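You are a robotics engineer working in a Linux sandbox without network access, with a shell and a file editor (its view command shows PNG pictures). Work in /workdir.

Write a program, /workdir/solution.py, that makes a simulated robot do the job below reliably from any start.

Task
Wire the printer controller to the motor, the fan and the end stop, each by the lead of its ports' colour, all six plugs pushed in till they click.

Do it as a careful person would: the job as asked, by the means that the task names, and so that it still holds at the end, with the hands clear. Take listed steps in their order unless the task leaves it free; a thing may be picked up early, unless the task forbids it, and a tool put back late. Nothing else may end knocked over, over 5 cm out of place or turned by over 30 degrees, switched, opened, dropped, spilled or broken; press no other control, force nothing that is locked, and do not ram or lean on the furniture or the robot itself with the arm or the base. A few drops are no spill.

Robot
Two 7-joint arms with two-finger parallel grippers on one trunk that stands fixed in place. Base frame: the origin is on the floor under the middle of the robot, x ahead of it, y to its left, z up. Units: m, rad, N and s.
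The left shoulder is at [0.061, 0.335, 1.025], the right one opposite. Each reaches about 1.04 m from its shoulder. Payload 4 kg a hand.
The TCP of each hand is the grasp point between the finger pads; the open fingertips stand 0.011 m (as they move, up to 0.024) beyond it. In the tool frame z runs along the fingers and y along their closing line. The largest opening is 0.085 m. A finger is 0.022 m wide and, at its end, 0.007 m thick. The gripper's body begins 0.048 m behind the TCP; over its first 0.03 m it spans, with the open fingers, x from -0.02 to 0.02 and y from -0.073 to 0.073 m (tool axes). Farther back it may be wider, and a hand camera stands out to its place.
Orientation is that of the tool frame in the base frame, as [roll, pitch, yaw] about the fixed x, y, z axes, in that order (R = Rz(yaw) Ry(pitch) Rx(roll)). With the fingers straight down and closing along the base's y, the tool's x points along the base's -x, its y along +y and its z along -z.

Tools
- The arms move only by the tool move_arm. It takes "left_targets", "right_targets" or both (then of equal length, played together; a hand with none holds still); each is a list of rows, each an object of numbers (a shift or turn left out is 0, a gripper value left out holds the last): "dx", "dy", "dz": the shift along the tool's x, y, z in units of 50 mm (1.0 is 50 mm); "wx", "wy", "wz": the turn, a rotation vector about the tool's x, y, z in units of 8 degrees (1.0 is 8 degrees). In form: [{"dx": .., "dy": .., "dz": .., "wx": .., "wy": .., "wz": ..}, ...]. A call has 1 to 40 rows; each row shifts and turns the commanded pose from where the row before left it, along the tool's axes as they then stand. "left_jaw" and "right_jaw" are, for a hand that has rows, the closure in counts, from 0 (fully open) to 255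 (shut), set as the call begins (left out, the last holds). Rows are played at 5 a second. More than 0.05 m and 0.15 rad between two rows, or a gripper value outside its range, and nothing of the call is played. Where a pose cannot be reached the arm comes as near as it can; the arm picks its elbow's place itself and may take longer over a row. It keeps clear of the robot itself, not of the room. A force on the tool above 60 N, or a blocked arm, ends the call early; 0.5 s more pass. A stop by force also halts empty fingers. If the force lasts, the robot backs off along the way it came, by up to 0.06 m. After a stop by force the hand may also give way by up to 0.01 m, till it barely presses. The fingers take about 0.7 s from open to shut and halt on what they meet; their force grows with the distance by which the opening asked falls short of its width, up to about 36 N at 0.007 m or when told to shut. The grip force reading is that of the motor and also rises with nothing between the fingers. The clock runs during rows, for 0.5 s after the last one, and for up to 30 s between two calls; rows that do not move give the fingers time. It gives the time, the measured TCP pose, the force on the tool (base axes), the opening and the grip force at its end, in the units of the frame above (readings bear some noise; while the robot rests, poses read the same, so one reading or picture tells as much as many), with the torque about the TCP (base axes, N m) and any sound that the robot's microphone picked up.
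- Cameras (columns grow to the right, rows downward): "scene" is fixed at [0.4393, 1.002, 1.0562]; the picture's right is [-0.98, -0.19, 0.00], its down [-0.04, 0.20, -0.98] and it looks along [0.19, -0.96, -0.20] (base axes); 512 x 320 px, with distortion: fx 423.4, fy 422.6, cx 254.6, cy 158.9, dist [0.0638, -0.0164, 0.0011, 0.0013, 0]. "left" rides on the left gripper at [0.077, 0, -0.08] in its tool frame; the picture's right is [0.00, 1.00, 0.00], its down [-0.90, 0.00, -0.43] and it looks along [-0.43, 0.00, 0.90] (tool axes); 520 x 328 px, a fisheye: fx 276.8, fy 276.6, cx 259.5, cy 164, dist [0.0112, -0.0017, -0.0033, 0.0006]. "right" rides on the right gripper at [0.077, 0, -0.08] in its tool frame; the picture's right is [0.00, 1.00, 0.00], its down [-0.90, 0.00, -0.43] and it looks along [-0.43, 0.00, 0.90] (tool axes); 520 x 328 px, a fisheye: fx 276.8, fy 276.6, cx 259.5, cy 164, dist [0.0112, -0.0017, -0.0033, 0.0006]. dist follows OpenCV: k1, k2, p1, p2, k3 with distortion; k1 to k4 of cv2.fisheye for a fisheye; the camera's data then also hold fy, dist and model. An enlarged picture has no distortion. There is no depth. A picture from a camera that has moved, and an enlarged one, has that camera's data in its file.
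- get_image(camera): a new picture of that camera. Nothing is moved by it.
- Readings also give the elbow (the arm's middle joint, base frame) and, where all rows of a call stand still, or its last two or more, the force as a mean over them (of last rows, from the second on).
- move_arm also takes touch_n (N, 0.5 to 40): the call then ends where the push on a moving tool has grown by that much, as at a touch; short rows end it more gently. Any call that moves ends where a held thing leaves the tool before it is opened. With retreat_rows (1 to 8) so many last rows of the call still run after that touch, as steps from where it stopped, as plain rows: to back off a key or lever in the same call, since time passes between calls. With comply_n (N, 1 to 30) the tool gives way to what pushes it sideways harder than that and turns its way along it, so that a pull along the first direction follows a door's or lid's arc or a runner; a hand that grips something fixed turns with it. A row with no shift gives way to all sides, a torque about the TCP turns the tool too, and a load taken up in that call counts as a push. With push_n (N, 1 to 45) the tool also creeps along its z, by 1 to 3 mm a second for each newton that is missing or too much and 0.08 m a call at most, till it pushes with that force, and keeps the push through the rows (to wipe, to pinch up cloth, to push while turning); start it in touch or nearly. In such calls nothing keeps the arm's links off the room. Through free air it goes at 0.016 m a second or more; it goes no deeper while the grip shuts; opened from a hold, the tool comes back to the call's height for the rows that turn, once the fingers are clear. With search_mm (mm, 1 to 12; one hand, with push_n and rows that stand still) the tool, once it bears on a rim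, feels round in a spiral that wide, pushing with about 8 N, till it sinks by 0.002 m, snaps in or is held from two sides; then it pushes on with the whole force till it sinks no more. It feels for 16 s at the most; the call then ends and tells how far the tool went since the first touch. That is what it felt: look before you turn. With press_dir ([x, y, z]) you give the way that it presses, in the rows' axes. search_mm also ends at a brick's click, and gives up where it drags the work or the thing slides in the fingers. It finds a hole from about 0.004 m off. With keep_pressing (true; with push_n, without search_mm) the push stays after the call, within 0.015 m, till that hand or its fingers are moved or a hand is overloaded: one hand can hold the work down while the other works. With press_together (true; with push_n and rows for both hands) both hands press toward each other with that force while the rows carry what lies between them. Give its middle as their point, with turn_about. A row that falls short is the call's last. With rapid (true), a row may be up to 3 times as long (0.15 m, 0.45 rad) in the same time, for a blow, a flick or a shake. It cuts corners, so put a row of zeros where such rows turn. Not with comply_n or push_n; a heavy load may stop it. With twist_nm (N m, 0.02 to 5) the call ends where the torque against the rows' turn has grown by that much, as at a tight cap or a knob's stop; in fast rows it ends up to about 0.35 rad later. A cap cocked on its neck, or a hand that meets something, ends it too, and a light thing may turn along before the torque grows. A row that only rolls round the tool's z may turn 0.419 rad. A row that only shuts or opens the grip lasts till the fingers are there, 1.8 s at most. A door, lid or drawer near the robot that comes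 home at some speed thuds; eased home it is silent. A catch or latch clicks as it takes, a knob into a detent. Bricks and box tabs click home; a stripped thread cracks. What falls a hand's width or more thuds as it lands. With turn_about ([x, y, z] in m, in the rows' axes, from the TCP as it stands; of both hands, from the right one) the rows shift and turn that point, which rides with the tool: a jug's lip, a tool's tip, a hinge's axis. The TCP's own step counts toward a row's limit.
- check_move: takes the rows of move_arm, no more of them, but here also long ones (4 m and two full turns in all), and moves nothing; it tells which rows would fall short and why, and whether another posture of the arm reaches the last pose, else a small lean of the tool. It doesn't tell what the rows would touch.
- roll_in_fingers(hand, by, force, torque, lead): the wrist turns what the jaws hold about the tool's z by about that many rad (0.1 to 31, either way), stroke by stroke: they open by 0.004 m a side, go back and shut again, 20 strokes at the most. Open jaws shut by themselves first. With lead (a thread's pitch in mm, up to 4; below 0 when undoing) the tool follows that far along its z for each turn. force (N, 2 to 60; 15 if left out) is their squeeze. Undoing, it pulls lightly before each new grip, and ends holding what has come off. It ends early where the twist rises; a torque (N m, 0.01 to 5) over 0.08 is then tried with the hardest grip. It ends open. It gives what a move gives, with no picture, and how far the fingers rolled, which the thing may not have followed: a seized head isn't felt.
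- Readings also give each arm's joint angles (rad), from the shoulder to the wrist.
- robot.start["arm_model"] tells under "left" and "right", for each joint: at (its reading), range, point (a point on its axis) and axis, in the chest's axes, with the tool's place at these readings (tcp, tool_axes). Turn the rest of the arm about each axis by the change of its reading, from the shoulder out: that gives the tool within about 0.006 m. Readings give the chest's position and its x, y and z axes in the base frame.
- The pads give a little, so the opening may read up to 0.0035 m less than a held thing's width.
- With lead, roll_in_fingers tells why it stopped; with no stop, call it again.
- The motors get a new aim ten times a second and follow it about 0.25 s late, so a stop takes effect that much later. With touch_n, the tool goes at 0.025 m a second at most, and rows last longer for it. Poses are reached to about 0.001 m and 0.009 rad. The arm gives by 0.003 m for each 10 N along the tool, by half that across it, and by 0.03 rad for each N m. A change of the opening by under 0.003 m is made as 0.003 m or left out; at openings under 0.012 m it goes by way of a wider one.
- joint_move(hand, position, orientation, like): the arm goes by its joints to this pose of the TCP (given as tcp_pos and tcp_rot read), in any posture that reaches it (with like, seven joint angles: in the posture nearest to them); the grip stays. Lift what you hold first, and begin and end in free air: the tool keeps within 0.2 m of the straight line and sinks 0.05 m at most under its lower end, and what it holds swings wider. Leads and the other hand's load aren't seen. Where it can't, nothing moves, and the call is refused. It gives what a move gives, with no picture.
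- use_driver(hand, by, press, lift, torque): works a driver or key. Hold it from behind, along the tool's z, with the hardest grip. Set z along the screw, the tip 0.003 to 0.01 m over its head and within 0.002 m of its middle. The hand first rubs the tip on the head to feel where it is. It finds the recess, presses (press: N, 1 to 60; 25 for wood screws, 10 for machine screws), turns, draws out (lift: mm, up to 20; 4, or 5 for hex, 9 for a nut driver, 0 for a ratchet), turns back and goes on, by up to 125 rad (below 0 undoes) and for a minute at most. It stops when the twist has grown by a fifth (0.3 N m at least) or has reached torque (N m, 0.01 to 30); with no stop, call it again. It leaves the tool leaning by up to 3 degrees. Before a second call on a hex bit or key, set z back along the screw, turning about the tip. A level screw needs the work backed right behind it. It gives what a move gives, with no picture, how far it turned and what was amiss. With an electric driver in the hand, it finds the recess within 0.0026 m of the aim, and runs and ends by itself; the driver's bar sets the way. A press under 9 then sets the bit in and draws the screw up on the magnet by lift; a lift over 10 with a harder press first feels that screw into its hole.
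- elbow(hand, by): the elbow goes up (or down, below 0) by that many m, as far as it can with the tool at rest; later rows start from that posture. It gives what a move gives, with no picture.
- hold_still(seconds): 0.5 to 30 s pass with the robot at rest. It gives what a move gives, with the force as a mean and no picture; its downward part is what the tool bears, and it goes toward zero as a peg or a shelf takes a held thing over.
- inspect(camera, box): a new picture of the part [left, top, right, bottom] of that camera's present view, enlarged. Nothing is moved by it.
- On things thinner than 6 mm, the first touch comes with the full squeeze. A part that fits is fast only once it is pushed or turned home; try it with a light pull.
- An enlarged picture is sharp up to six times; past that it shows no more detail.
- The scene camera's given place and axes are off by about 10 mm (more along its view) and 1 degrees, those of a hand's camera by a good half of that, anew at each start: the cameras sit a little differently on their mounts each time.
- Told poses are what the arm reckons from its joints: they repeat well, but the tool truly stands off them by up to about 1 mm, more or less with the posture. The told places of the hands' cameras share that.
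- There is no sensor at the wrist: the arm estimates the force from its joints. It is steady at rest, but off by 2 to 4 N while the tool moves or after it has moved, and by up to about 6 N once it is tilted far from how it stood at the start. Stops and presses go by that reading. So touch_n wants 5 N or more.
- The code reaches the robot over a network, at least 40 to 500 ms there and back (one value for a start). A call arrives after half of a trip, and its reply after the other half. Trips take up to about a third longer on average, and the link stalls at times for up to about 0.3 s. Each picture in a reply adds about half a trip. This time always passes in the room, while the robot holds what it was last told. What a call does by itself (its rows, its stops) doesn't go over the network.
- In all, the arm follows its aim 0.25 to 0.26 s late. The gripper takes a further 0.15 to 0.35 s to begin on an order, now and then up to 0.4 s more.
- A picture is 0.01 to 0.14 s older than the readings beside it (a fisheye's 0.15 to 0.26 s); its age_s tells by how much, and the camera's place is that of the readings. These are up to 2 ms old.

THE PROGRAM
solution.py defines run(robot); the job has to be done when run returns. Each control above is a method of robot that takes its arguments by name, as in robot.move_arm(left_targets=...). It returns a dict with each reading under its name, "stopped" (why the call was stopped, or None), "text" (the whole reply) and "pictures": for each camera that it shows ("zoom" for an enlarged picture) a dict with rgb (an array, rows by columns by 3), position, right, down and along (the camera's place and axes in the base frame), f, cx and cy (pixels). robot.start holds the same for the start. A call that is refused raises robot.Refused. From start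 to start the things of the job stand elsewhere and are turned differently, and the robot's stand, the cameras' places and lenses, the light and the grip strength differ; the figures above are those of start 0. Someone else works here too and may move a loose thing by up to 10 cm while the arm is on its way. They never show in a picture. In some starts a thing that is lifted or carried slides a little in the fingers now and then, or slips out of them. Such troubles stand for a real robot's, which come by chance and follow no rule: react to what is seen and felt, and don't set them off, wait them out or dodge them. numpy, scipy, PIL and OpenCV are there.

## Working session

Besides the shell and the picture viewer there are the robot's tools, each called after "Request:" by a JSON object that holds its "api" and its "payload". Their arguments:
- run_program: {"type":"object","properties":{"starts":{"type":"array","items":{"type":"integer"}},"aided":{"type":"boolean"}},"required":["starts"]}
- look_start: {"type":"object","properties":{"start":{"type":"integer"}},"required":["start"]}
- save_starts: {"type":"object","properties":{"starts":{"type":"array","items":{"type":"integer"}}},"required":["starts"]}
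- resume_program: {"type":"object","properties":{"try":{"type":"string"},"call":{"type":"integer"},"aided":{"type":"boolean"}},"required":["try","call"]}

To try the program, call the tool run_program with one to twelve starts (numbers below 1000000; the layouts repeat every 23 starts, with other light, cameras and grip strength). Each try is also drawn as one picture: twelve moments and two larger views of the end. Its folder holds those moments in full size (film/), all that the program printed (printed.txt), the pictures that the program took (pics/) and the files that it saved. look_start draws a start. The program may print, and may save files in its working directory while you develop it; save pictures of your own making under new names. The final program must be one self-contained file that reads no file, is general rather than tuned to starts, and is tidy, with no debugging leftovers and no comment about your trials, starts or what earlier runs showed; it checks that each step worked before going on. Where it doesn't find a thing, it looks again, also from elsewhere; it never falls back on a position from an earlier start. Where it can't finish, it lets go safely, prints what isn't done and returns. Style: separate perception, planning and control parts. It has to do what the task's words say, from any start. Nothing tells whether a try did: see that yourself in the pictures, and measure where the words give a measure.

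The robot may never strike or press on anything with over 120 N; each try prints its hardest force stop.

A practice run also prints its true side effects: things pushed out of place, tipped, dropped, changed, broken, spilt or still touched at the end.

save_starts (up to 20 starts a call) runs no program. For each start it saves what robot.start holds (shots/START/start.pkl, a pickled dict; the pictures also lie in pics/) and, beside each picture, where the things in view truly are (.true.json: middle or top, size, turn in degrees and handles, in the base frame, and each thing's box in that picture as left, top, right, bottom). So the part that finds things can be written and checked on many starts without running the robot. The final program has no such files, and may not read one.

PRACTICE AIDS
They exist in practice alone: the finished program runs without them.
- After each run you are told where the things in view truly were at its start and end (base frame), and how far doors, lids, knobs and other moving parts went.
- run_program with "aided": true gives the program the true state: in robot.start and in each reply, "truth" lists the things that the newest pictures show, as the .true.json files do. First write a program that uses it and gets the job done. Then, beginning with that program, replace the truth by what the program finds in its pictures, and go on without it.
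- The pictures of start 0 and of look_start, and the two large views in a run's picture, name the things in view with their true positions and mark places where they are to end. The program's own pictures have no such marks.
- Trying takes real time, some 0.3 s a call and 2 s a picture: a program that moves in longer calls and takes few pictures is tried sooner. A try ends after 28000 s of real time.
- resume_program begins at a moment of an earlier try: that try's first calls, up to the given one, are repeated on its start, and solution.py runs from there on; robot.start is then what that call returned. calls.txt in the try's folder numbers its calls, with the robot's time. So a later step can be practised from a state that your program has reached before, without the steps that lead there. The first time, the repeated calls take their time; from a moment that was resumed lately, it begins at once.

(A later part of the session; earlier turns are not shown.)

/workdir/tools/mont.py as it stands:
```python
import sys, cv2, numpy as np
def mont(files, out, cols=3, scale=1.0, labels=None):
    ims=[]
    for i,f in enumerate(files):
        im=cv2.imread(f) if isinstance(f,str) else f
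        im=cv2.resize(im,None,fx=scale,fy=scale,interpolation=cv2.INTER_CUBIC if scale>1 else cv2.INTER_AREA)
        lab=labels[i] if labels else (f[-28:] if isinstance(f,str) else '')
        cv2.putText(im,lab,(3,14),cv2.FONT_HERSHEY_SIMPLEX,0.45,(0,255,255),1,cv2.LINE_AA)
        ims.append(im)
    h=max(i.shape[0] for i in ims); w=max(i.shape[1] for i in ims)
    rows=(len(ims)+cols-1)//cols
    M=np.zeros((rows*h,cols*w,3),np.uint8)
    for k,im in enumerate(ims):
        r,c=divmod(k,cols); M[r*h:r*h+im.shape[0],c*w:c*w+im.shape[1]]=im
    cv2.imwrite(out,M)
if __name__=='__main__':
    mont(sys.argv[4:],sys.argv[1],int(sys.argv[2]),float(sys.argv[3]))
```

View /workdir/view/a.png

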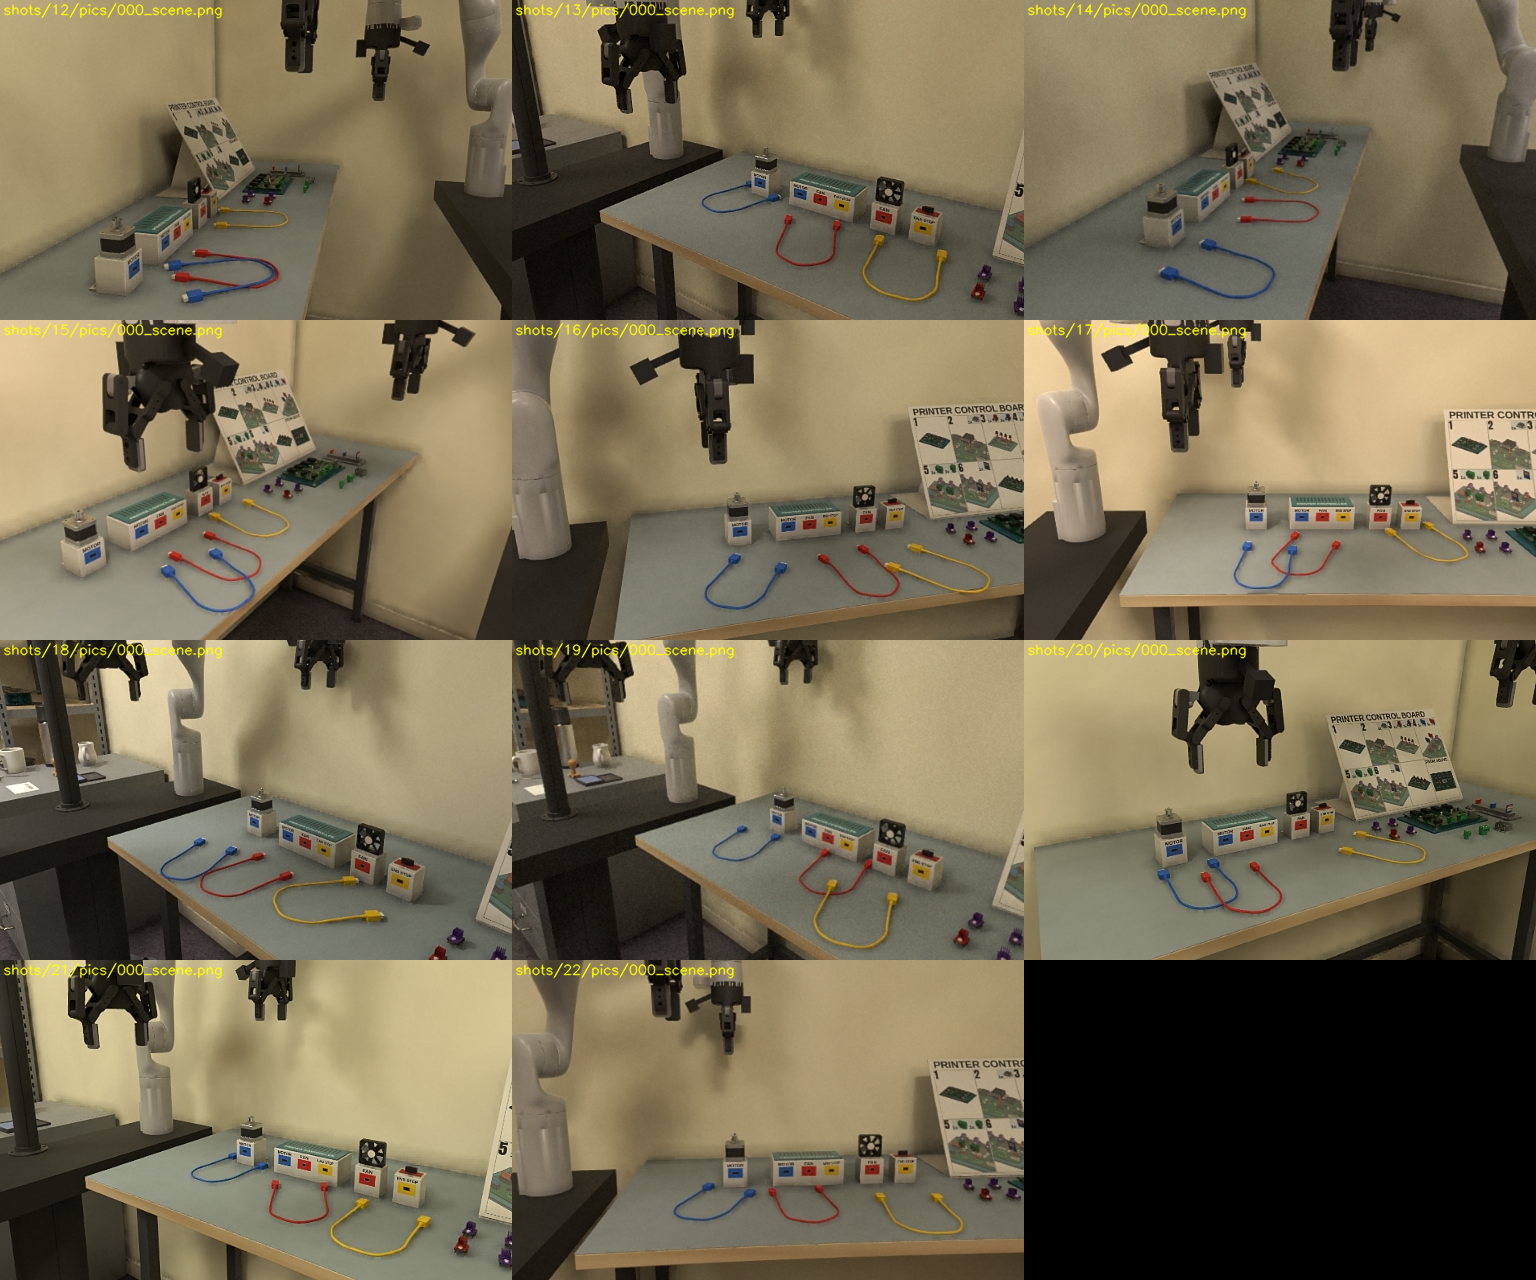

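View /workdir/view/b.png

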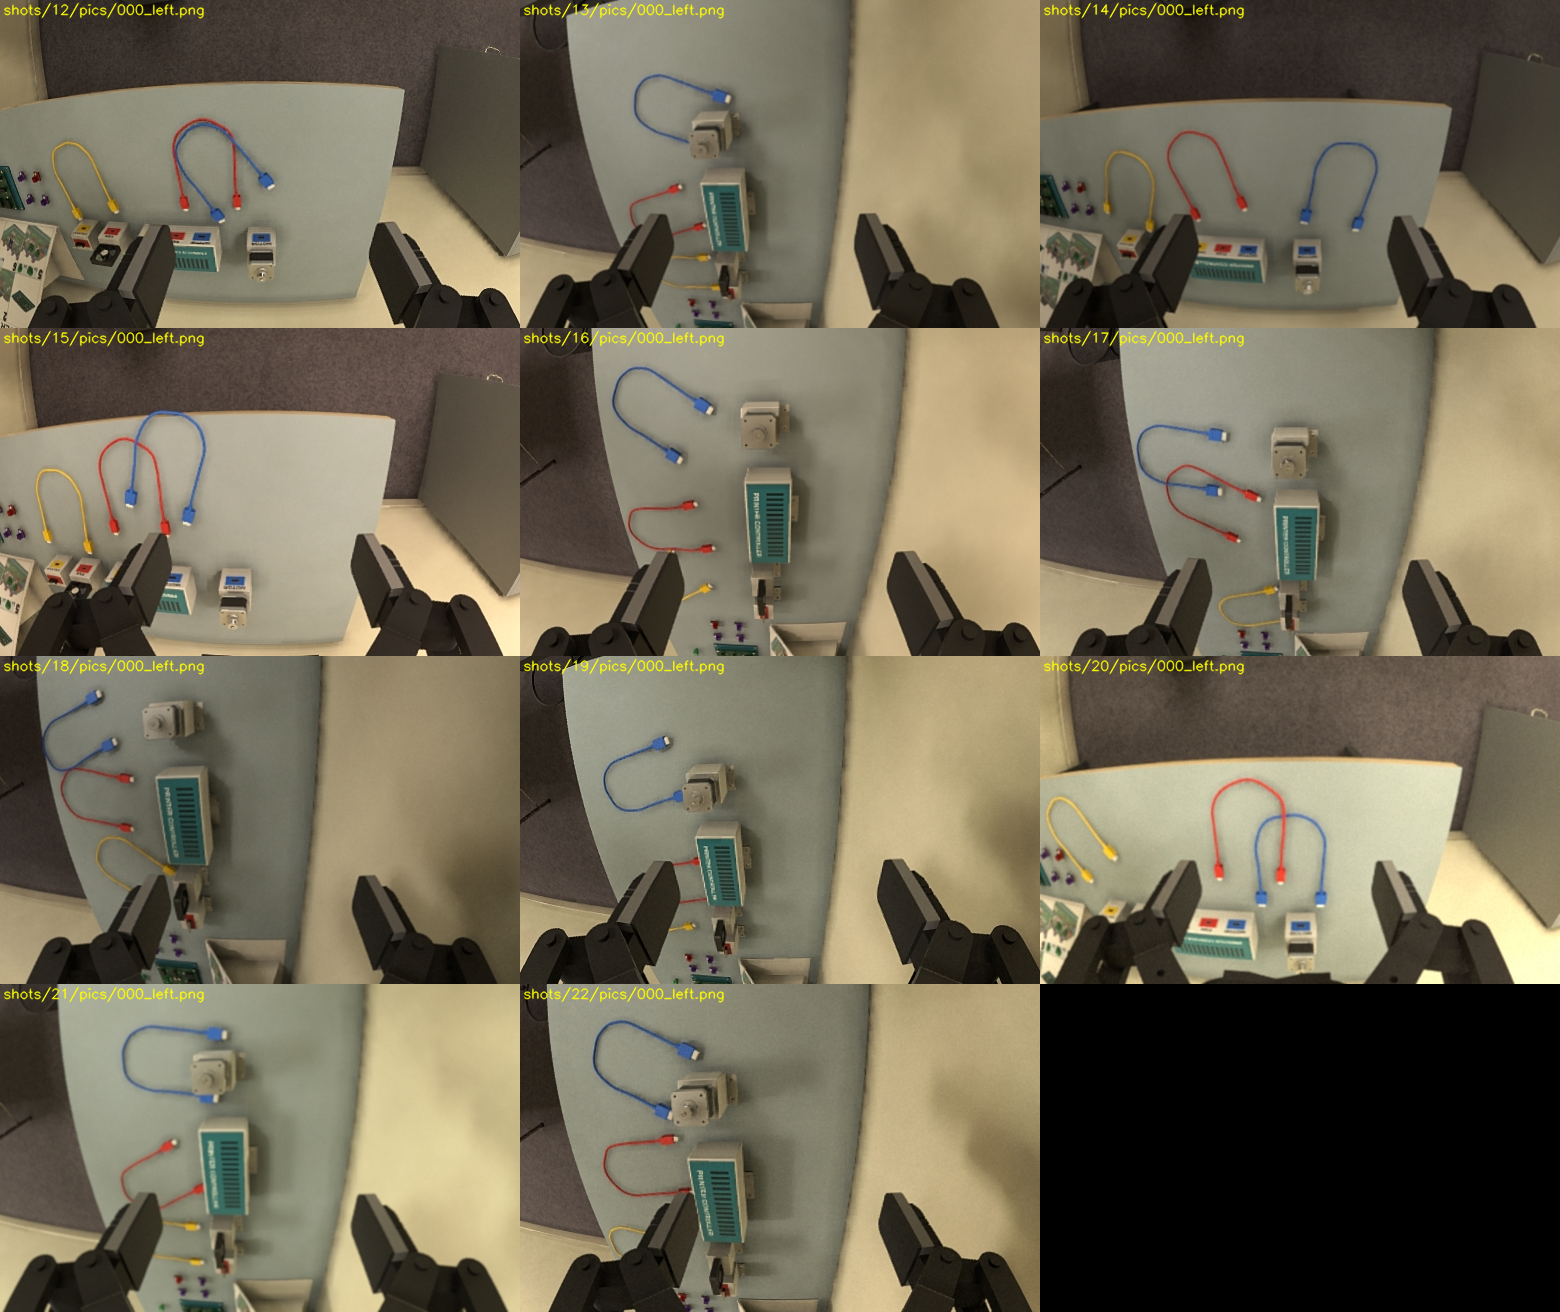

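```bash
cd /workdir; cat > tools/base.py <<'EOF'
import numpy as np, cv2, pickle, os, time
from scipy.spatial.transform import Rotation as Rot

def pose_of(r, hand='left'):
    return np.array(r[hand+'_tcp_pos'],float), Rot.from_euler('xyz', r[hand+'_tcp_rot']).as_matrix()

def tool_R(heading, lean=0.0):
    """fingers down, tool -x along heading; lean tips the fingers toward the heading"""
    f=np.array([np.cos(heading),np.sin(heading),0.]); up=np.array([0,0,1.])
    z=-up*np.cos(lean)+f*np.sin(lean)
    x=-f*np.cos(lean)-up*np.sin(lean)
    return np.column_stack([x,np.cross(z,x),z])

def rows_between(p0,R0,p1,R1,step=0.03,turn=0.1,nmin=1):
    rv=Rot.from_matrix(R0.T@R1).as_rotvec()
    n=max(nmin,int(np.ceil(np.linalg.norm(p1-p0)/step)),int(np.ceil(np.linalg.norm(rv)/turn)))
    rows=[];R=R0
    for i in range(n):
        d=R.T@(p1-p0)/n/0.05; w=np.degrees(rv/n)/8
        rows.append(dict(dx=float(d[0]),dy=float(d[1]),dz=float(d[2]),wx=float(w[0]),wy=float(w[1]),wz=float(w[2])))
        R=R@Rot.from_rotvec(rv/n).as_matrix()
    return rows
EOF
cat tools/base.py > solution.py; cat >> solution.py <<'EOF'

def run(robot):
    log=[]
    r=robot.start
    print(os.getcwd(), os.listdir('.'))
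    def go(p,R,**kw):
        nonlocal r
        p0,R0=pose_of(r)
        t=time.time()
        r=robot.move_arm(left_targets=rows_between(p0,R0,np.array(p,float),R),**kw)
        print('MOVE',p,round(time.time()-t,2),list(r['pictures']) if 'pictures' in r else None)
        print(r['text'])
        return r
    def pic():
        t=time.time()
        q=robot.get_image(camera='left')
        print('PIC',round(time.time()-t,2),q['text'],[k for k in q])
        log.append(dict(q['pictures']))
        return q
    def zoom(box):
        t=time.time()
        q=robot.inspect(camera='left',box=box)
        print('ZOOM',round(time.time()-t,2),q['text'],{k:(v if k!='rgb' else v.shape) for k,v in q['pictures']['zoom'].items()})
        log.append(dict(q['pictures']))
    print(r.get('truth'))
    go([0.62,0.28,0.95],tool_R(0,np.radians(15)))
    pic()
    go([0.69,0.35,0.80],tool_R(0,np.radians(0)))
    pic()
    zoom([200,140,320,260])
    go([0.72,0.33,0.80],tool_R(0,np.radians(20)))
    pic()
    zoom([180,100,340,260])
    go([0.72,0.46,0.80],tool_R(0,np.radians(20)))
    pic()
    zoom([180,100,340,260])
    go([0.72,0.16,0.80],tool_R(0,np.radians(20)))
    pic()
    zoom([180,100,340,260])
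    go([0.68,0.3,0.85],tool_R(0,np.radians(0)))
    go([0.70,0.36,0.82],tool_R(np.pi/2,np.radians(15)))
    pic()
    zoom([180,100,340,260])
    pickle.dump(log,open('log.pkl','wb'))
EOF
```

```text
(no output)
```

Request:
{"api": "run_program", "payload": {"starts": [2], "aided": true}}

```text
start 2: the program ran to its end; ended at 19 s after 18 calls; force stops 0; side effects: none; picture: runs/004_start2/film.png
truly, at the start (base frame, m): blue lead middle [0.622, 0.479, 0.743]; blue plug middle [0.722, 0.517, 0.745], turned -98.0 degrees; blue plug middle [0.709, 0.417, 0.745], turned -98.0 degrees; red lead middle [0.602, 0.312, 0.743]; red plug middle [0.702, 0.35, 0.745], turned -97.0 degrees; red plug middle [0.69, 0.251, 0.745], turned -97.0 degrees; yellow lead middle [0.566, 0.082, 0.743]; yellow plug middle [0.673, 0.107, 0.745], turned -107.0 degrees; yellow plug middle [0.641, 0.002, 0.745], turned -107.0 degrees; two way terminal block middle [0.558, -0.2, 0.75], turned -82.0 degrees; red stepper driver middle [0.638, -0.05, 0.751], turned -94.0 degrees; purple stepper driver middle [0.638, -0.105, 0.751], turned -78.0 degrees; four way terminal block middle [0.558, -0.26, 0.75], turned -96.0 degrees; purple stepper driver middle [0.698, -0.05, 0.751], turned -99.0 degrees; purple stepper driver middle [0.698, -0.105, 0.751], turned -84.0 degrees
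truly, at the end (base frame, m): blue lead middle [0.622, 0.479, 0.743]; blue plug middle [0.722, 0.517, 0.745], turned -98.0 degrees; blue plug middle [0.709, 0.417, 0.745], turned -98.0 degrees; red lead middle [0.602, 0.312, 0.743]; red plug middle [0.702, 0.35, 0.745], turned -97.0 degrees; red plug middle [0.69, 0.251, 0.745], turned -97.0 degrees; yellow lead middle [0.566, 0.082, 0.743]; yellow plug middle [0.673, 0.107, 0.745], turned -107.0 degrees; yellow plug middle [0.641, 0.002, 0.745], turned -107.0 degrees; purple stepper driver middle [0.698, -0.05, 0.751], turned -99.0 degrees; red stepper driver middle [0.638, -0.05, 0.751], turned -94.0 degrees; two way terminal block middle [0.558, -0.2, 0.75], turned -82.0 degrees; purple stepper driver middle [0.638, -0.105, 0.751], turned -78.0 degrees; four way terminal block middle [0.558, -0.26, 0.75], turned -96.0 degrees; purple stepper driver middle [0.698, -0.105, 0.751], turned -84.0 degrees
IC 0.71 taken ['stopped', 'text', 'taken', 'truth', 'pictures']
ZOOM 0.62 3.03 times; it has an f, cx and cy of its own {'position': array([0.6217, 0.1605, 0.8491]), 'right': array([-2.3e-03,  1.0e+00,  9.0e-04]), 'down': array([0.7051, 0.0009, 0.7091]), 'along': array([ 0.7091,  0.0023, -0.7051]), 'f': 839.3, 'cx': 258.0, 'cy': 205.4, 'age_s': 0.192, 'rgb': (520, 520, 3)}
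MOVE [0.68, 0.3, 0.85] 1.09 []
clock: 15.6
left_tcp_pos: [0.6788, 0.2997, 0.8499]
left_tcp_rot: [-3.135, -0.002, -3.141]
left_force: [-1.5, -0.7, 0.8]
left_wrist_torque: [0.08, -0.09, 0.02]
left_opening: 0.0851
left_finger_force: 0.0
left_joint angles: [0.4, 1.016, 0.859, 1.094, -0.733, 1.321, -2.77]
left_elbow: [0.395, 0.197, 1.2431]
right_tcp_pos: [0.3745, -0.0356, 1.0518]
right_tcp_rot: [3.142, 0.0, 3.14]
right_force: [0.3, 0.3, 0.5]
right_wrist_torque: [-0.05, 0.07, 0.19]
right_opening: 0.0851
right_finger_force: 0.0
right_joint angles: [0.672, 0.302, -0.106, 1.482, 0.031, 1.36, 2.36]
right_elbow: [0.161, -0.2571, 1.427]
left joints allow a turn about the tool's z of: [6.283, -0.349]
chest position: [0.0001, -0.0001, 1.0248]
chest axes: [[1.0, 0.0, 0.0], [0.0, 1.0, 0.0], [0.0, 0.0, 1.0]]
MOVE [0.7, 0.36, 0.82] 1.48 []
clock: 18.2
left_tcp_pos: [0.6865, 0.3207, 0.8394]
left_tcp_rot: [3.095, 0.087, -2.602]
left_force: [0.5, -0.1, 0.2]
left_wrist_torque: [-0.11, 0.11, -0.09]
left_opening: 0.0851
left_finger_force: 0.1
left_joint angles: [0.553, 1.471, 1.855, 1.155, -1.552, 1.78, -3.06]
left_elbow: [0.4239, 0.121, 1.0601]
left hand out of reach, approached as far as the arm can: row 7 (row 7: joint 7 at its end (1 is at the shoulder); short by 0.004 m and 0.105 rad)
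right_tcp_pos: [0.3745, -0.0356, 1.0518]
right_tcp_rot: [3.142, 0.0, 3.14]
right_force: [0.2, 0.3, 0.4]
right_wrist_torque: [-0.06, 0.06, 0.17]
right_opening: 0.0851
right_finger_force: 0.0
right_joint angles: [0.672, 0.302, -0.106, 1.482, 0.031, 1.36, 2.36]
right_elbow: [0.161, -0.2571, 1.427]
left joints allow a turn about the tool's z of: [6.109, 0.0]
chest position: [0.0001, -0.0001, 1.0248]
chest axes: [[1.0, 0.0, 0.0], [0.0, 1.0, 0.0], [0.0, 0.0, 1.0]]
PIC 0.68 taken ['stopped', 'text', 'taken', 'truth', 'pictures']
ZOOM 0.61 3.03 times; it has an f, cx and cy of its own {'position': array([0.617 , 0.2747, 0.9129]), 'right': array([-0.5157,  0.8555,  0.0472]), 'down': array([0.751 , 0.4248, 0.5056]), 'along': array([ 0.4125,  0.2961, -0.8615]), 'f': 839.3, 'cx': 258.0, 'cy': 205.4, 'age_s': 0.189, 'rgb': (520, 520, 3)}
```

```bash
cd /workdir; ls -R runs/004_start2 | head -60; cat runs/004_start2/calls.txt; head -c 1500 runs/004_start2/printed.txt; grep -E "^(MOVE|left_tcp|left_force|left_joint)" runs/004_start2/printed.txt
```

```text
runs/004_start2:
calls.txt
film
film.png
log.pkl
pics
printed.txt
solution.py

runs/004_start2/film:
00_0s.png
01_0s.png
02_5s.png
03_5s.png
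04_5s.png
05_13s.png
06_13s.png
07_18s.png
08_18s.png
09_18s.png
10_19s.png
11_19s.png

runs/004_start2/pics:
000_left.json
000_left.png
000_right.json
000_right.png
000_scene.json
000_scene.png
002_left.json
002_left.png
004_left.json
004_left.png
005_zoom.json
005_zoom.png
008_left.json
008_left.png
009_zoom.json
009_zoom.png
011_left.json
011_left.png
012_zoom.json
012_zoom.png
015_left.json
015_left.png
016_zoom.json
016_zoom.png
020_left.json
020_left.png
021_zoom.json
021_zoom.png
1 2.3 s move_arm
2 2.5 s get_image
3 4.6 s move_arm
4 4.9 s get_image
5 5.2 s inspect
6 6.9 s move_arm
7 7.1 s get_image
8 7.5 s inspect
9 9.3 s move_arm
10 9.6 s get_image
11 9.9 s inspect
12 13.0 s move_arm
13 13.2 s get_image
14 13.6 s inspect
15 15.6 s move_arm
16 18.2 s move_arm
17 18.5 s get_image
18 18.9 s inspect
/workdir/runs/004_start2 ['.link', 'solution.py', 'printed.txt', 'pics']
[{'name': 'blue lead', 'centre': [0.622, 0.479, 0.743], 'corners': [[0.693, 0.42, 0.745], [0.706, 0.519, 0.745], [0.583, 0.522, 0.742], [0.573, 0.448, 0.742]], 'top_z': 0.745}, {'name': 'blue plug', 'centre': [0.722, 0.517, 0.745], 'size': [0.018, 0.011, 0.037], 'yaw': -98.0, 'tilt': 90, 'foot_top_z': [0.74, 0.751]}, {'name': 'blue plug', 'centre': [0.709, 0.417, 0.745], 'size': [0.018, 0.011, 0.037], 'yaw': -98.0, 'tilt': 90, 'foot_top_z': [0.74, 0.751]}, {'name': 'red lead', 'centre': [0.602, 0.312, 0.743], 'corners': [[0.673, 0.253, 0.745], [0.686, 0.352, 0.745], [0.571, 0.36, 0.742], [0.559, 0.278, 0.742]], 'top_z': 0.745}, {'name': 'red plug', 'centre': [0.702, 0.35, 0.745], 'size': [0.013, 0.011, 0.037], 'yaw': -97.0, 'tilt': 90, 'foot_top_z': [0.74, 0.751]}, {'name': 'red plug', 'centre': [0.69, 0.251, 0.745], 'size': [0.013, 0.011, 0.037], 'yaw': -97.0, 'tilt': 90, 'foot_top_z': [0.74, 0.751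]}, {'name': 'yellow lead', 'centre': [0.566, 0.082, 0.743], 'corners': [[0.625, 0.006, 0.745], [0.657, 0.112, 0.745], [0.537, 0.132, 0.742], [0.511, 0.061, 0.742]], 'top_z': 0.746}, {'name': 'yellow plug', 'centre': [0.673, 0.107, 0.745], 'size': [0.016, 0.011, 0.037], 'yaw': -107.0, 'tilt': 90, 'foot_top_z': [0.74, 0.751]}, {'name': 'yellow plug', 'centre': [0.641, 0.002, 0.745], 'size': [0.016, 0.011, 0.037], 'yaw': -107.0, 'tilt': 90, 'foot_top_z': [0.74, 0.751]}, {'name': 'two way terminal block', 'centreMOVE [0.62, 0.28, 0.95] 1.35 []
left_tcp_pos: [0.6206, 0.2802, 0.9502]
left_tcp_rot: [3.14, 0.258, -3.14]
left_force: [-0.1, -0.1, -0.3]
left_joint angles: [0.696, 0.66, 1.004, 1.562, -0.695, 1.007, -2.688]
MOVE [0.69, 0.35, 0.8] 1.19 []
left_tcp_pos: [0.6903, 0.3501, 0.7997]
left_tcp_rot: [-3.14, 0.003, -3.14]
left_force: [0.9, -1.9, 0.6]
left_joint angles: [0.305, 1.094, 0.831, 1.089, -0.768, 1.244, -2.686]
MOVE [0.72, 0.33, 0.8] 0.93 []
left_tcp_pos: [0.7199, 0.3287, 0.8007]
left_tcp_rot: [3.141, 0.353, 3.138]
left_force: [-0.1, -0.3, 0.8]
left_joint angles: [0.408, 0.965, 0.764, 1.461, -1.004, 0.728, -2.426]
MOVE [0.72, 0.46, 0.8] 1.04 []
left_tcp_pos: [0.7201, 0.4602, 0.7994]
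left_tcp_rot: [-3.14, 0.351, 3.137]
left_force: [0.6, -1.1, 0.8]
left_joint angles: [0.133, 0.977, 0.71, 1.391, -1.014, 0.785, -2.213]
MOVE [0.72, 0.16, 0.8] 1.68 []
left_tcp_pos: [0.7217, 0.1615, 0.7997]
left_tcp_rot: [3.136, 0.344, -3.14]
left_force: [1.8, -0.6, 0.9]
left_joint angles: [0.71, 1.047, 0.857, 1.332, -0.92, 0.791, -2.84]
MOVE [0.68, 0.3, 0.85] 1.09 []
left_tcp_pos: [0.6788, 0.2997, 0.8499]
left_tcp_rot: [-3.135, -0.002, -3.141]
left_force: [-1.5, -0.7, 0.8]
left_joint angles: [0.4, 1.016, 0.859, 1.094, -0.733, 1.321, -2.77]
MOVE [0.7, 0.36, 0.82] 1.48 []
left_tcp_pos: [0.6865, 0.3207, 0.8394]
left_tcp_rot: [3.095, 0.087, -2.602]
left_force: [0.5, -0.1, 0.2]
left_joint angles: [0.553, 1.471, 1.855, 1.155, -1.552, 1.78, -3.06]
```

```bash
cd /workdir; python3 tools/mont.py view/a.png 3 1 runs/004_start2/pics/{002,004,008,011,015,020}_left.png; python3 tools/mont.py view/b.png 3 1 runs/004_start2/pics/*zoom.png
```

```text
(no output)
```

View /workdir/view/a.png

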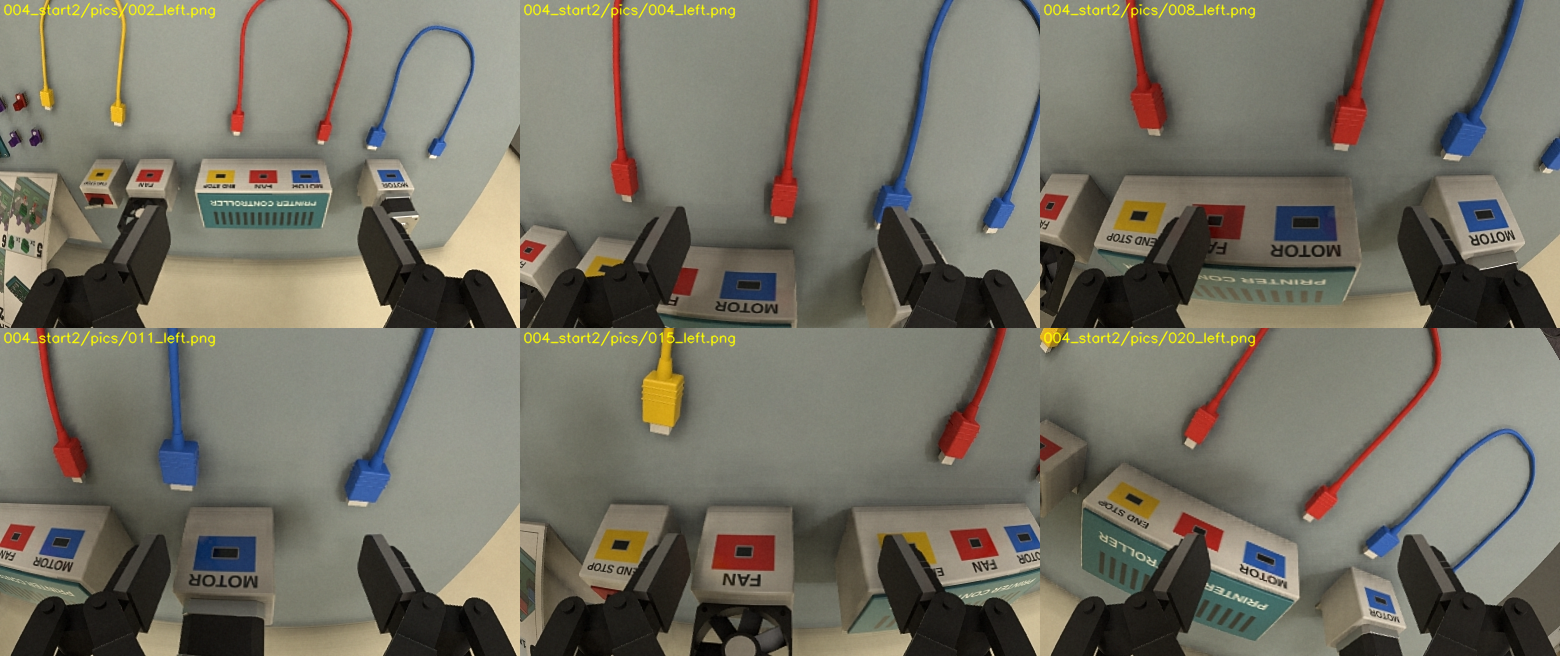

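View /workdir/view/b.png

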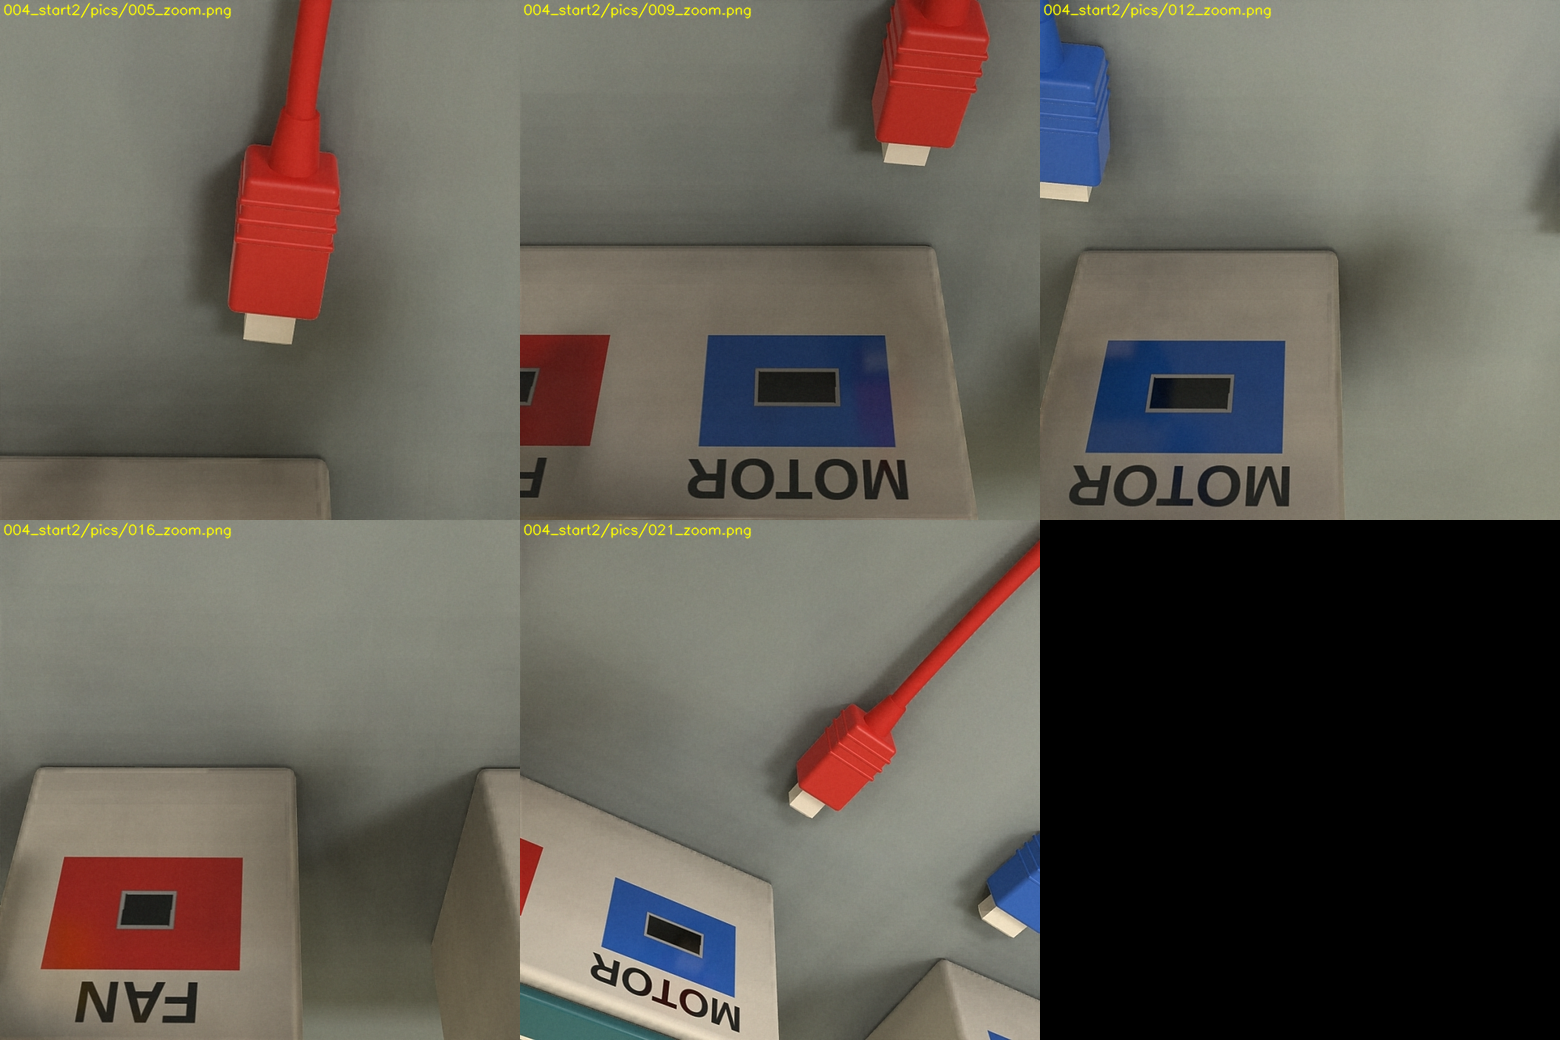

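```bash
cd /workdir; cat > tools/cam.py <<'EOF'
import numpy as np, cv2
class Cam:
    def __init__(s,p):
        s.p=p; s.rgb=p.get('rgb'); s.o=np.array(p['position'],float)
        R=np.array([p['right'],p['down'],p['along']],float)
        u,_,vt=np.linalg.svd(R); s.R=u@vt
        s.K=np.array([[p['f'],0,p['cx']],[0,p.get('fy',p['f']),p['cy']],[0,0,1.]])
        s.model=p.get('model'); s.dist=np.array(p['dist'],float) if 'dist' in p else None
    def rays(s,uv):
        uv=np.asarray(uv,float).reshape(-1,1,2)
        if s.model=='fisheye': n=cv2.fisheye.undistortPoints(uv,s.K,s.dist)
        elif s.model: n=cv2.undistortPoints(uv,s.K,s.dist)
        else: n=cv2.undistortPoints(uv,s.K,None)
        d=np.c_[n.reshape(-1,2),np.ones(len(n))]@s.R
        return d/np.linalg.norm(d,axis=1,keepdims=True)
    def on_z(s,uv,z):
        d=s.rays(uv); return s.o+d*((z-s.o[2])/d[:,2])[:,None]
    def proj(s,P):
        c=(np.asarray(P,float).reshape(-1,3)-s.o)@s.R.T
        n=(c[:,:2]/c[:,2:]).reshape(-1,1,2)
        if s.model=='fisheye': return cv2.fisheye.distortPoints(n,s.K,s.dist).reshape(-1,2)
        return cv2.projectPoints(c.reshape(-1,1,3),np.zeros(3),np.zeros(3),s.K,s.dist if s.model else None)[0].reshape(-1,2)
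def tri(rays):
    A=np.zeros((3,3));b=np.zeros(3)
    for o,d in rays:
        M=np.eye(3)-np.outer(d,d);A+=M;b+=M@o
    return np.linalg.solve(A,b)
EOF
python3 - <<'EOF'
import sys; sys.path.insert(0,'tools')
from cam import *
import pickle
np.set_printoptions(precision=4,suppress=True)
log=pickle.load(open('runs/004_start2/log.pkl','rb'))
C=[Cam(list(l.values())[0]) for l in log]
print([list(l) for l in log])
# controller blue port corners in zoom 009 (idx4) and zoom 021 (idx10)
a=np.array([[708,335],[885,335],[895,446],[699,446],[797,387]])-[520,0]
b=np.array([[615,878],[736,927],[735,997],[602,946],[675,935]])-[520,520]
for p,q in zip(a,b):
    print(tri([(C[4].o,C[4].rays(p)[0]),(C[10].o,C[10].rays(q)[0])]))
print(C[4].on_z([[530-520,246],[930-520,246]],0.74))
import json
for s in range(23):
    d=pickle.load(open(f'shots/{s}/start.pkl','rb'))
    c=Cam(d['pictures']['scene'])
    hsv=cv2.cvtColor(c.rgb,cv2.COLOR_RGB2HSV)
    out=[]
    for name,m in dict(b=(hsv[...,0]>95)&(hsv[...,0]<125)&(hsv[...,1]>120),y=(hsv[...,0]>15)&(hsv[...,0]<32)&(hsv[...,1]>175)).items():
        n,lab,st,cen=cv2.connectedComponentsWithStats((m&(hsv[...,2]>50)).astype(np.uint8))
        for i in range(1,n):
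            if st[i,4]>15 and st[i,2]<25 and st[i,3]<25 and st[i,4]>0.4*st[i,2]*st[i,3]:
                P=c.on_z(cen[i],0.767)[0]
                if 0.3<P[0]<1 and -0.1<P[1]<0.7: out.append(f'{name} {P[0]:.3f},{P[1]:.3f}')
    print(s,out)
EOF
```

```text
[['left'], ['left'], ['zoom'], ['left'], ['zoom'], ['left'], ['zoom'], ['left'], ['zoom'], ['left'], ['zoom']]
[0.7458 0.3163 0.7593]
[0.7446 0.3484 0.7605]
[0.7447 0.3481 0.7824]
[0.7455 0.3161 0.7816]
[0.7446 0.3323 0.7712]
[[0.744  0.2807 0.74  ]
 [0.7443 0.3595 0.74  ]]
0 ['b 0.749,0.397', 'y 0.538,0.150', 'y 0.556,0.256']
1 ['b 0.576,0.212', 'b 0.667,0.213', 'y 0.668,0.353', 'y 0.830,0.357']
2 ['b 0.751,0.331', 'b 0.753,0.438', 'y 0.616,0.082', 'y 0.750,0.235', 'y 0.646,0.175']
3 ['b 0.429,0.352', 'b 0.460,0.262', 'b 0.551,0.351', 'b 0.547,0.215', 'y 0.653,0.353', 'y 0.699,0.215', 'y 0.828,0.352']
4 ['b 0.740,0.336', 'b 0.636,0.377', 'b 0.589,0.298', 'y 0.740,0.237', 'y 0.644,0.215', 'y 0.741,0.072']
5 ['b 0.489,0.178', 'b 0.482,0.143', 'b 0.594,0.181', 'b 0.571,0.129', 'y 0.690,0.183', 'y 0.848,0.187']
6 ['b 0.774,0.293', 'b 0.771,0.411', 'b 0.568,0.256', 'b 0.531,0.350', 'y 0.781,0.004', 'y 0.686,0.025', 'y 0.776,0.185', 'y 0.686,0.136']
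7 ['b 0.628,0.353', 'b 0.740,0.297', 'b 0.673,0.278', 'y 0.742,0.204', 'y 0.743,0.045']
8 ['b 0.436,0.305', 'b 0.552,0.306', 'b 0.577,0.120', 'y 0.658,0.306', 'y 0.830,0.305', 'y 0.750,0.212', 'y 0.854,0.230']
9 ['b 0.460,0.235', 'b 0.459,0.078', 'b 0.566,0.238', 'b 0.543,0.108', 'y 0.664,0.241', 'y 0.827,0.247', 'y 0.771,0.161']
10 ['b 0.561,0.385', 'b 0.447,0.382', 'y 0.836,0.393', 'y 0.664,0.389', 'y 0.838,0.253', 'y 0.747,0.192']
11 ['b 0.748,0.320', 'b 0.747,0.433', 'b 0.573,0.436', 'y 0.747,0.048', 'y 0.633,0.050', 'y 0.746,0.218', 'y 0.637,0.153']
12 ['b 0.723,0.453', 'b 0.665,0.431', 'y 0.662,0.180', 'y 0.713,0.268', 'y 0.645,0.260']
13 ['b 0.436,0.302', 'b 0.418,0.277', 'b 0.552,0.298', 'b 0.512,0.242', 'y 0.657,0.294', 'y 0.828,0.288', 'y 0.776,0.191']
14 ['b 0.766,0.267', 'b 0.763,0.390', 'b 0.670,0.437', 'y 0.679,0.005', 'y 0.716,0.108']
15 ['b 0.759,0.344', 'b 0.759,0.454', 'b 0.580,0.324', 'b 0.608,0.413', 'y 0.759,0.079', 'y 0.667,0.108', 'y 0.759,0.244', 'y 0.683,0.207']
16 ['b 0.601,0.268', 'b 0.488,0.270', 'y 0.875,0.264', 'y 0.704,0.266', 'y 0.819,0.091', 'y 0.730,0.031']
17 ['b 0.573,0.425', 'b 0.457,0.426', 'b 0.440,0.258', 'b 0.537,0.238', 'y 0.678,0.420', 'y 0.850,0.413', 'y 0.874,0.360', 'y 0.774,0.323']
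18 ['b 0.445,0.270', 'b 0.555,0.269', 'b 0.444,0.102', 'b 0.525,0.123', 'y 0.657,0.268', 'y 0.824,0.267', 'y 0.760,0.200']
19 ['b 0.441,0.346', 'b 0.425,0.243', 'b 0.548,0.349', 'b 0.513,0.267', 'y 0.649,0.349', 'y 0.811,0.352', 'y 0.730,0.185', 'y 0.823,0.225', 'y 0.848,0.168']
20 ['b 0.772,0.325', 'b 0.771,0.440', 'y 0.773,0.046', 'y 0.771,0.220', 'y 0.647,0.039', 'y 0.586,0.128']
21 ['b 0.432,0.294', 'b 0.431,0.245', 'b 0.548,0.292', 'b 0.529,0.228', 'y 0.654,0.289', 'y 0.827,0.285', 'y 0.785,0.166']
22 ['b 0.567,0.363', 'b 0.451,0.362', 'b 0.397,0.269', 'b 0.480,0.224', 'y 0.848,0.372', 'y 0.673,0.369', 'y 0.725,0.185', 'y 0.830,0.179']
```

```bash
cd /workdir; python3 - <<'EOF'
import pickle, numpy as np
np.set_printoptions(precision=4,suppress=True)
for s in (0,1,16):
  d=pickle.load(open(f'shots/{s}/start.pkl','rb'))
  print(d['chest position'],d['chest axes'])
  for h in ('left','right'):
    m=d['arm_model'][h]
    P=np.array(m['point']);A=np.array(m['axis'])
    print(h,np.linalg.norm(np.diff(np.vstack([P,m['tcp']]),axis=0),axis=1), np.linalg.norm(P[3]-P[1]),np.linalg.norm(P[5]-P[3]),np.linalg.norm(m['tcp']-P[5]), P[0])
EOF
```

```text
[-0.0, -0.0001, 1.0247] [[1.0, -0.0004, 0.0], [0.0004, 1.0, 0.0], [0.0, 0.0, 1.0]]
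left [0.1285 0.2105 0.2105 0.2085 0.106  0.1675 0.142 ] 0.42079916825012853 0.3143918892083573 0.3095001292406838 [ 0.06    0.33   -0.1284]
right [0.1285 0.2105 0.2105 0.2085 0.1059 0.1674 0.1421] 0.4207310423536633 0.31434646490775114 0.30950008077543373 [ 0.06   -0.33   -0.1284]
[0.0002, -0.0002, 1.0249] [[1.0, -0.0002, 0.0], [0.0002, 1.0, 0.0], [0.0, 0.0, 1.0]]
left [0.1285 0.2105 0.2104 0.2085 0.1059 0.1674 0.1421] 0.4207972195725633 0.31438411219398477 0.30950596117037876 [ 0.06    0.33   -0.1284]
right [0.1285 0.2105 0.2105 0.2085 0.106  0.1675 0.142 ] 0.4207854322573442 0.3144407416350496 0.30950003231017603 [ 0.06   -0.33   -0.1284]
[-0.0002, 0.0001, 1.0248] [[1.0, -0.0002, 0.0], [0.0002, 1.0, 0.0], [0.0, 0.0, 1.0]]
left [0.1285 0.2105 0.2104 0.2085 0.106  0.1674 0.1421] 0.420766075153404 0.31443705252403065 0.3095 [ 0.06    0.33   -0.1284]
right [0.1285 0.2105 0.2104 0.2086 0.1059 0.1674 0.1421] 0.4207520291097834 0.3144283225156411 0.3095000646203487 [ 0.06   -0.33   -0.1284]
```

```bash
cd /workdir; cat > tools/kin.py <<'EOF'
class Kin:
    def __init__(s, start, hand='left'):
        m=start['arm_model'][hand]
        s.at=np.array(m['at']); s.lim=np.array(m['range']); 
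        Rc=np.array(start['chest axes']).T; pc=np.array(start['chest position'])
        s.P=np.array(m['point'])@Rc.T+pc; s.A=np.array(m['axis'])@Rc.T
        s.A/=np.linalg.norm(s.A,axis=1,keepdims=True)
        s.tcp=Rc@np.array(m['tcp'])+pc
        u,_,vt=np.linalg.svd(Rc@np.array(m['tool_axes']).T); s.R=u@vt
    def fk(s,q):
        R=np.eye(3);t=np.zeros(3);P=[];A=[]
        Rs=Rot.from_rotvec(s.A*(np.asarray(q)-s.at)[:,None]).as_matrix()
        for i in range(7):
            P.append(R@s.P[i]+t);A.append(R@s.A[i])
            t=t+R@(s.P[i]-Rs[i]@s.P[i]);R=R@Rs[i]
        return R@s.tcp+t,R@s.R,np.array(P),np.array(A)
    def ik(s,p,R,q0,iters=100):
        q=np.array(q0,float)
        for _ in range(iters):
            t,Rt,P,A=s.fk(q)
            e=np.r_[p-t,0.3*Rot.from_matrix(R@Rt.T).as_rotvec()]
            if np.linalg.norm(e)<1e-5: break
            J=np.vstack([np.cross(A,t-P).T,0.3*A.T])
            dq=J.T@np.linalg.solve(J@J.T+1e-4*np.eye(6),e)
            dq*=min(1,0.2/np.abs(dq).max())
            q=np.clip(q+dq,s.lim[:,0]+0.02,s.lim[:,1]-0.02)
        return q,np.linalg.norm(e)
EOF
cat tools/base.py tools/kin.py > solution.py; cat >> solution.py <<'EOF'

def run(robot):
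    log=[]
    r=robot.start
    K=Kin(r)
    def brief(r):
        print('\n'.join(l for l in r['text'].split('\n') if not l.startswith(('right','chest','left_opening','left_finger','left_wrist'))))
    def go(p,R,**kw):
        nonlocal r
        p0,R0=pose_of(r)
        r=robot.move_arm(left_targets=rows_between(p0,R0,np.array(p,float),R),**kw)
        print('MOVE',p); brief(r)
        return r
    def pic():
        q=robot.get_image(camera='left')
        log.append((dict(q['pictures']),pose_of(r)))
        return q
    def zoom(box):
        q=robot.inspect(camera='left',box=box)
        log.append((dict(q['pictures']),pose_of(r)))
    q=np.array(r['left_joint angles']); p,R=pose_of(r)
    f=q.copy(); f[4]+=np.pi; f[5]*=-1; f[6]+=np.pi
    f=(f+np.pi)%(2*np.pi)-np.pi
    print(q,f,K.fk(f)[0],p)
    try:
        r=robot.joint_move(hand='left',position=r['left_tcp_pos'],orientation=r['left_tcp_rot'],like=f.tolist())
        brief(r)
    except robot.Refused as e:
        print('refused',e)
    go([0.62,0.28,0.95],tool_R(0,np.radians(15)))
    go([0.70,0.0,0.82],tool_R(0.6,np.radians(15)))
    go([0.70,0.5,0.82],tool_R(-0.6,np.radians(15)))
    go([0.70,0.5,0.82],tool_R(0.6,np.radians(15)))
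    go([0.70,0.0,0.82],tool_R(-0.6,np.radians(15)))
    go([0.5,0.2,0.92],tool_R(1.57,np.radians(15)))
    go([0.78,0.3,0.92],tool_R(1.57,np.radians(15)))
    go([0.5,0.3,0.92],tool_R(0,np.radians(15)))
    pickle.dump(log,open('log.pkl','wb'))
EOF
```

```text
(no output)
```

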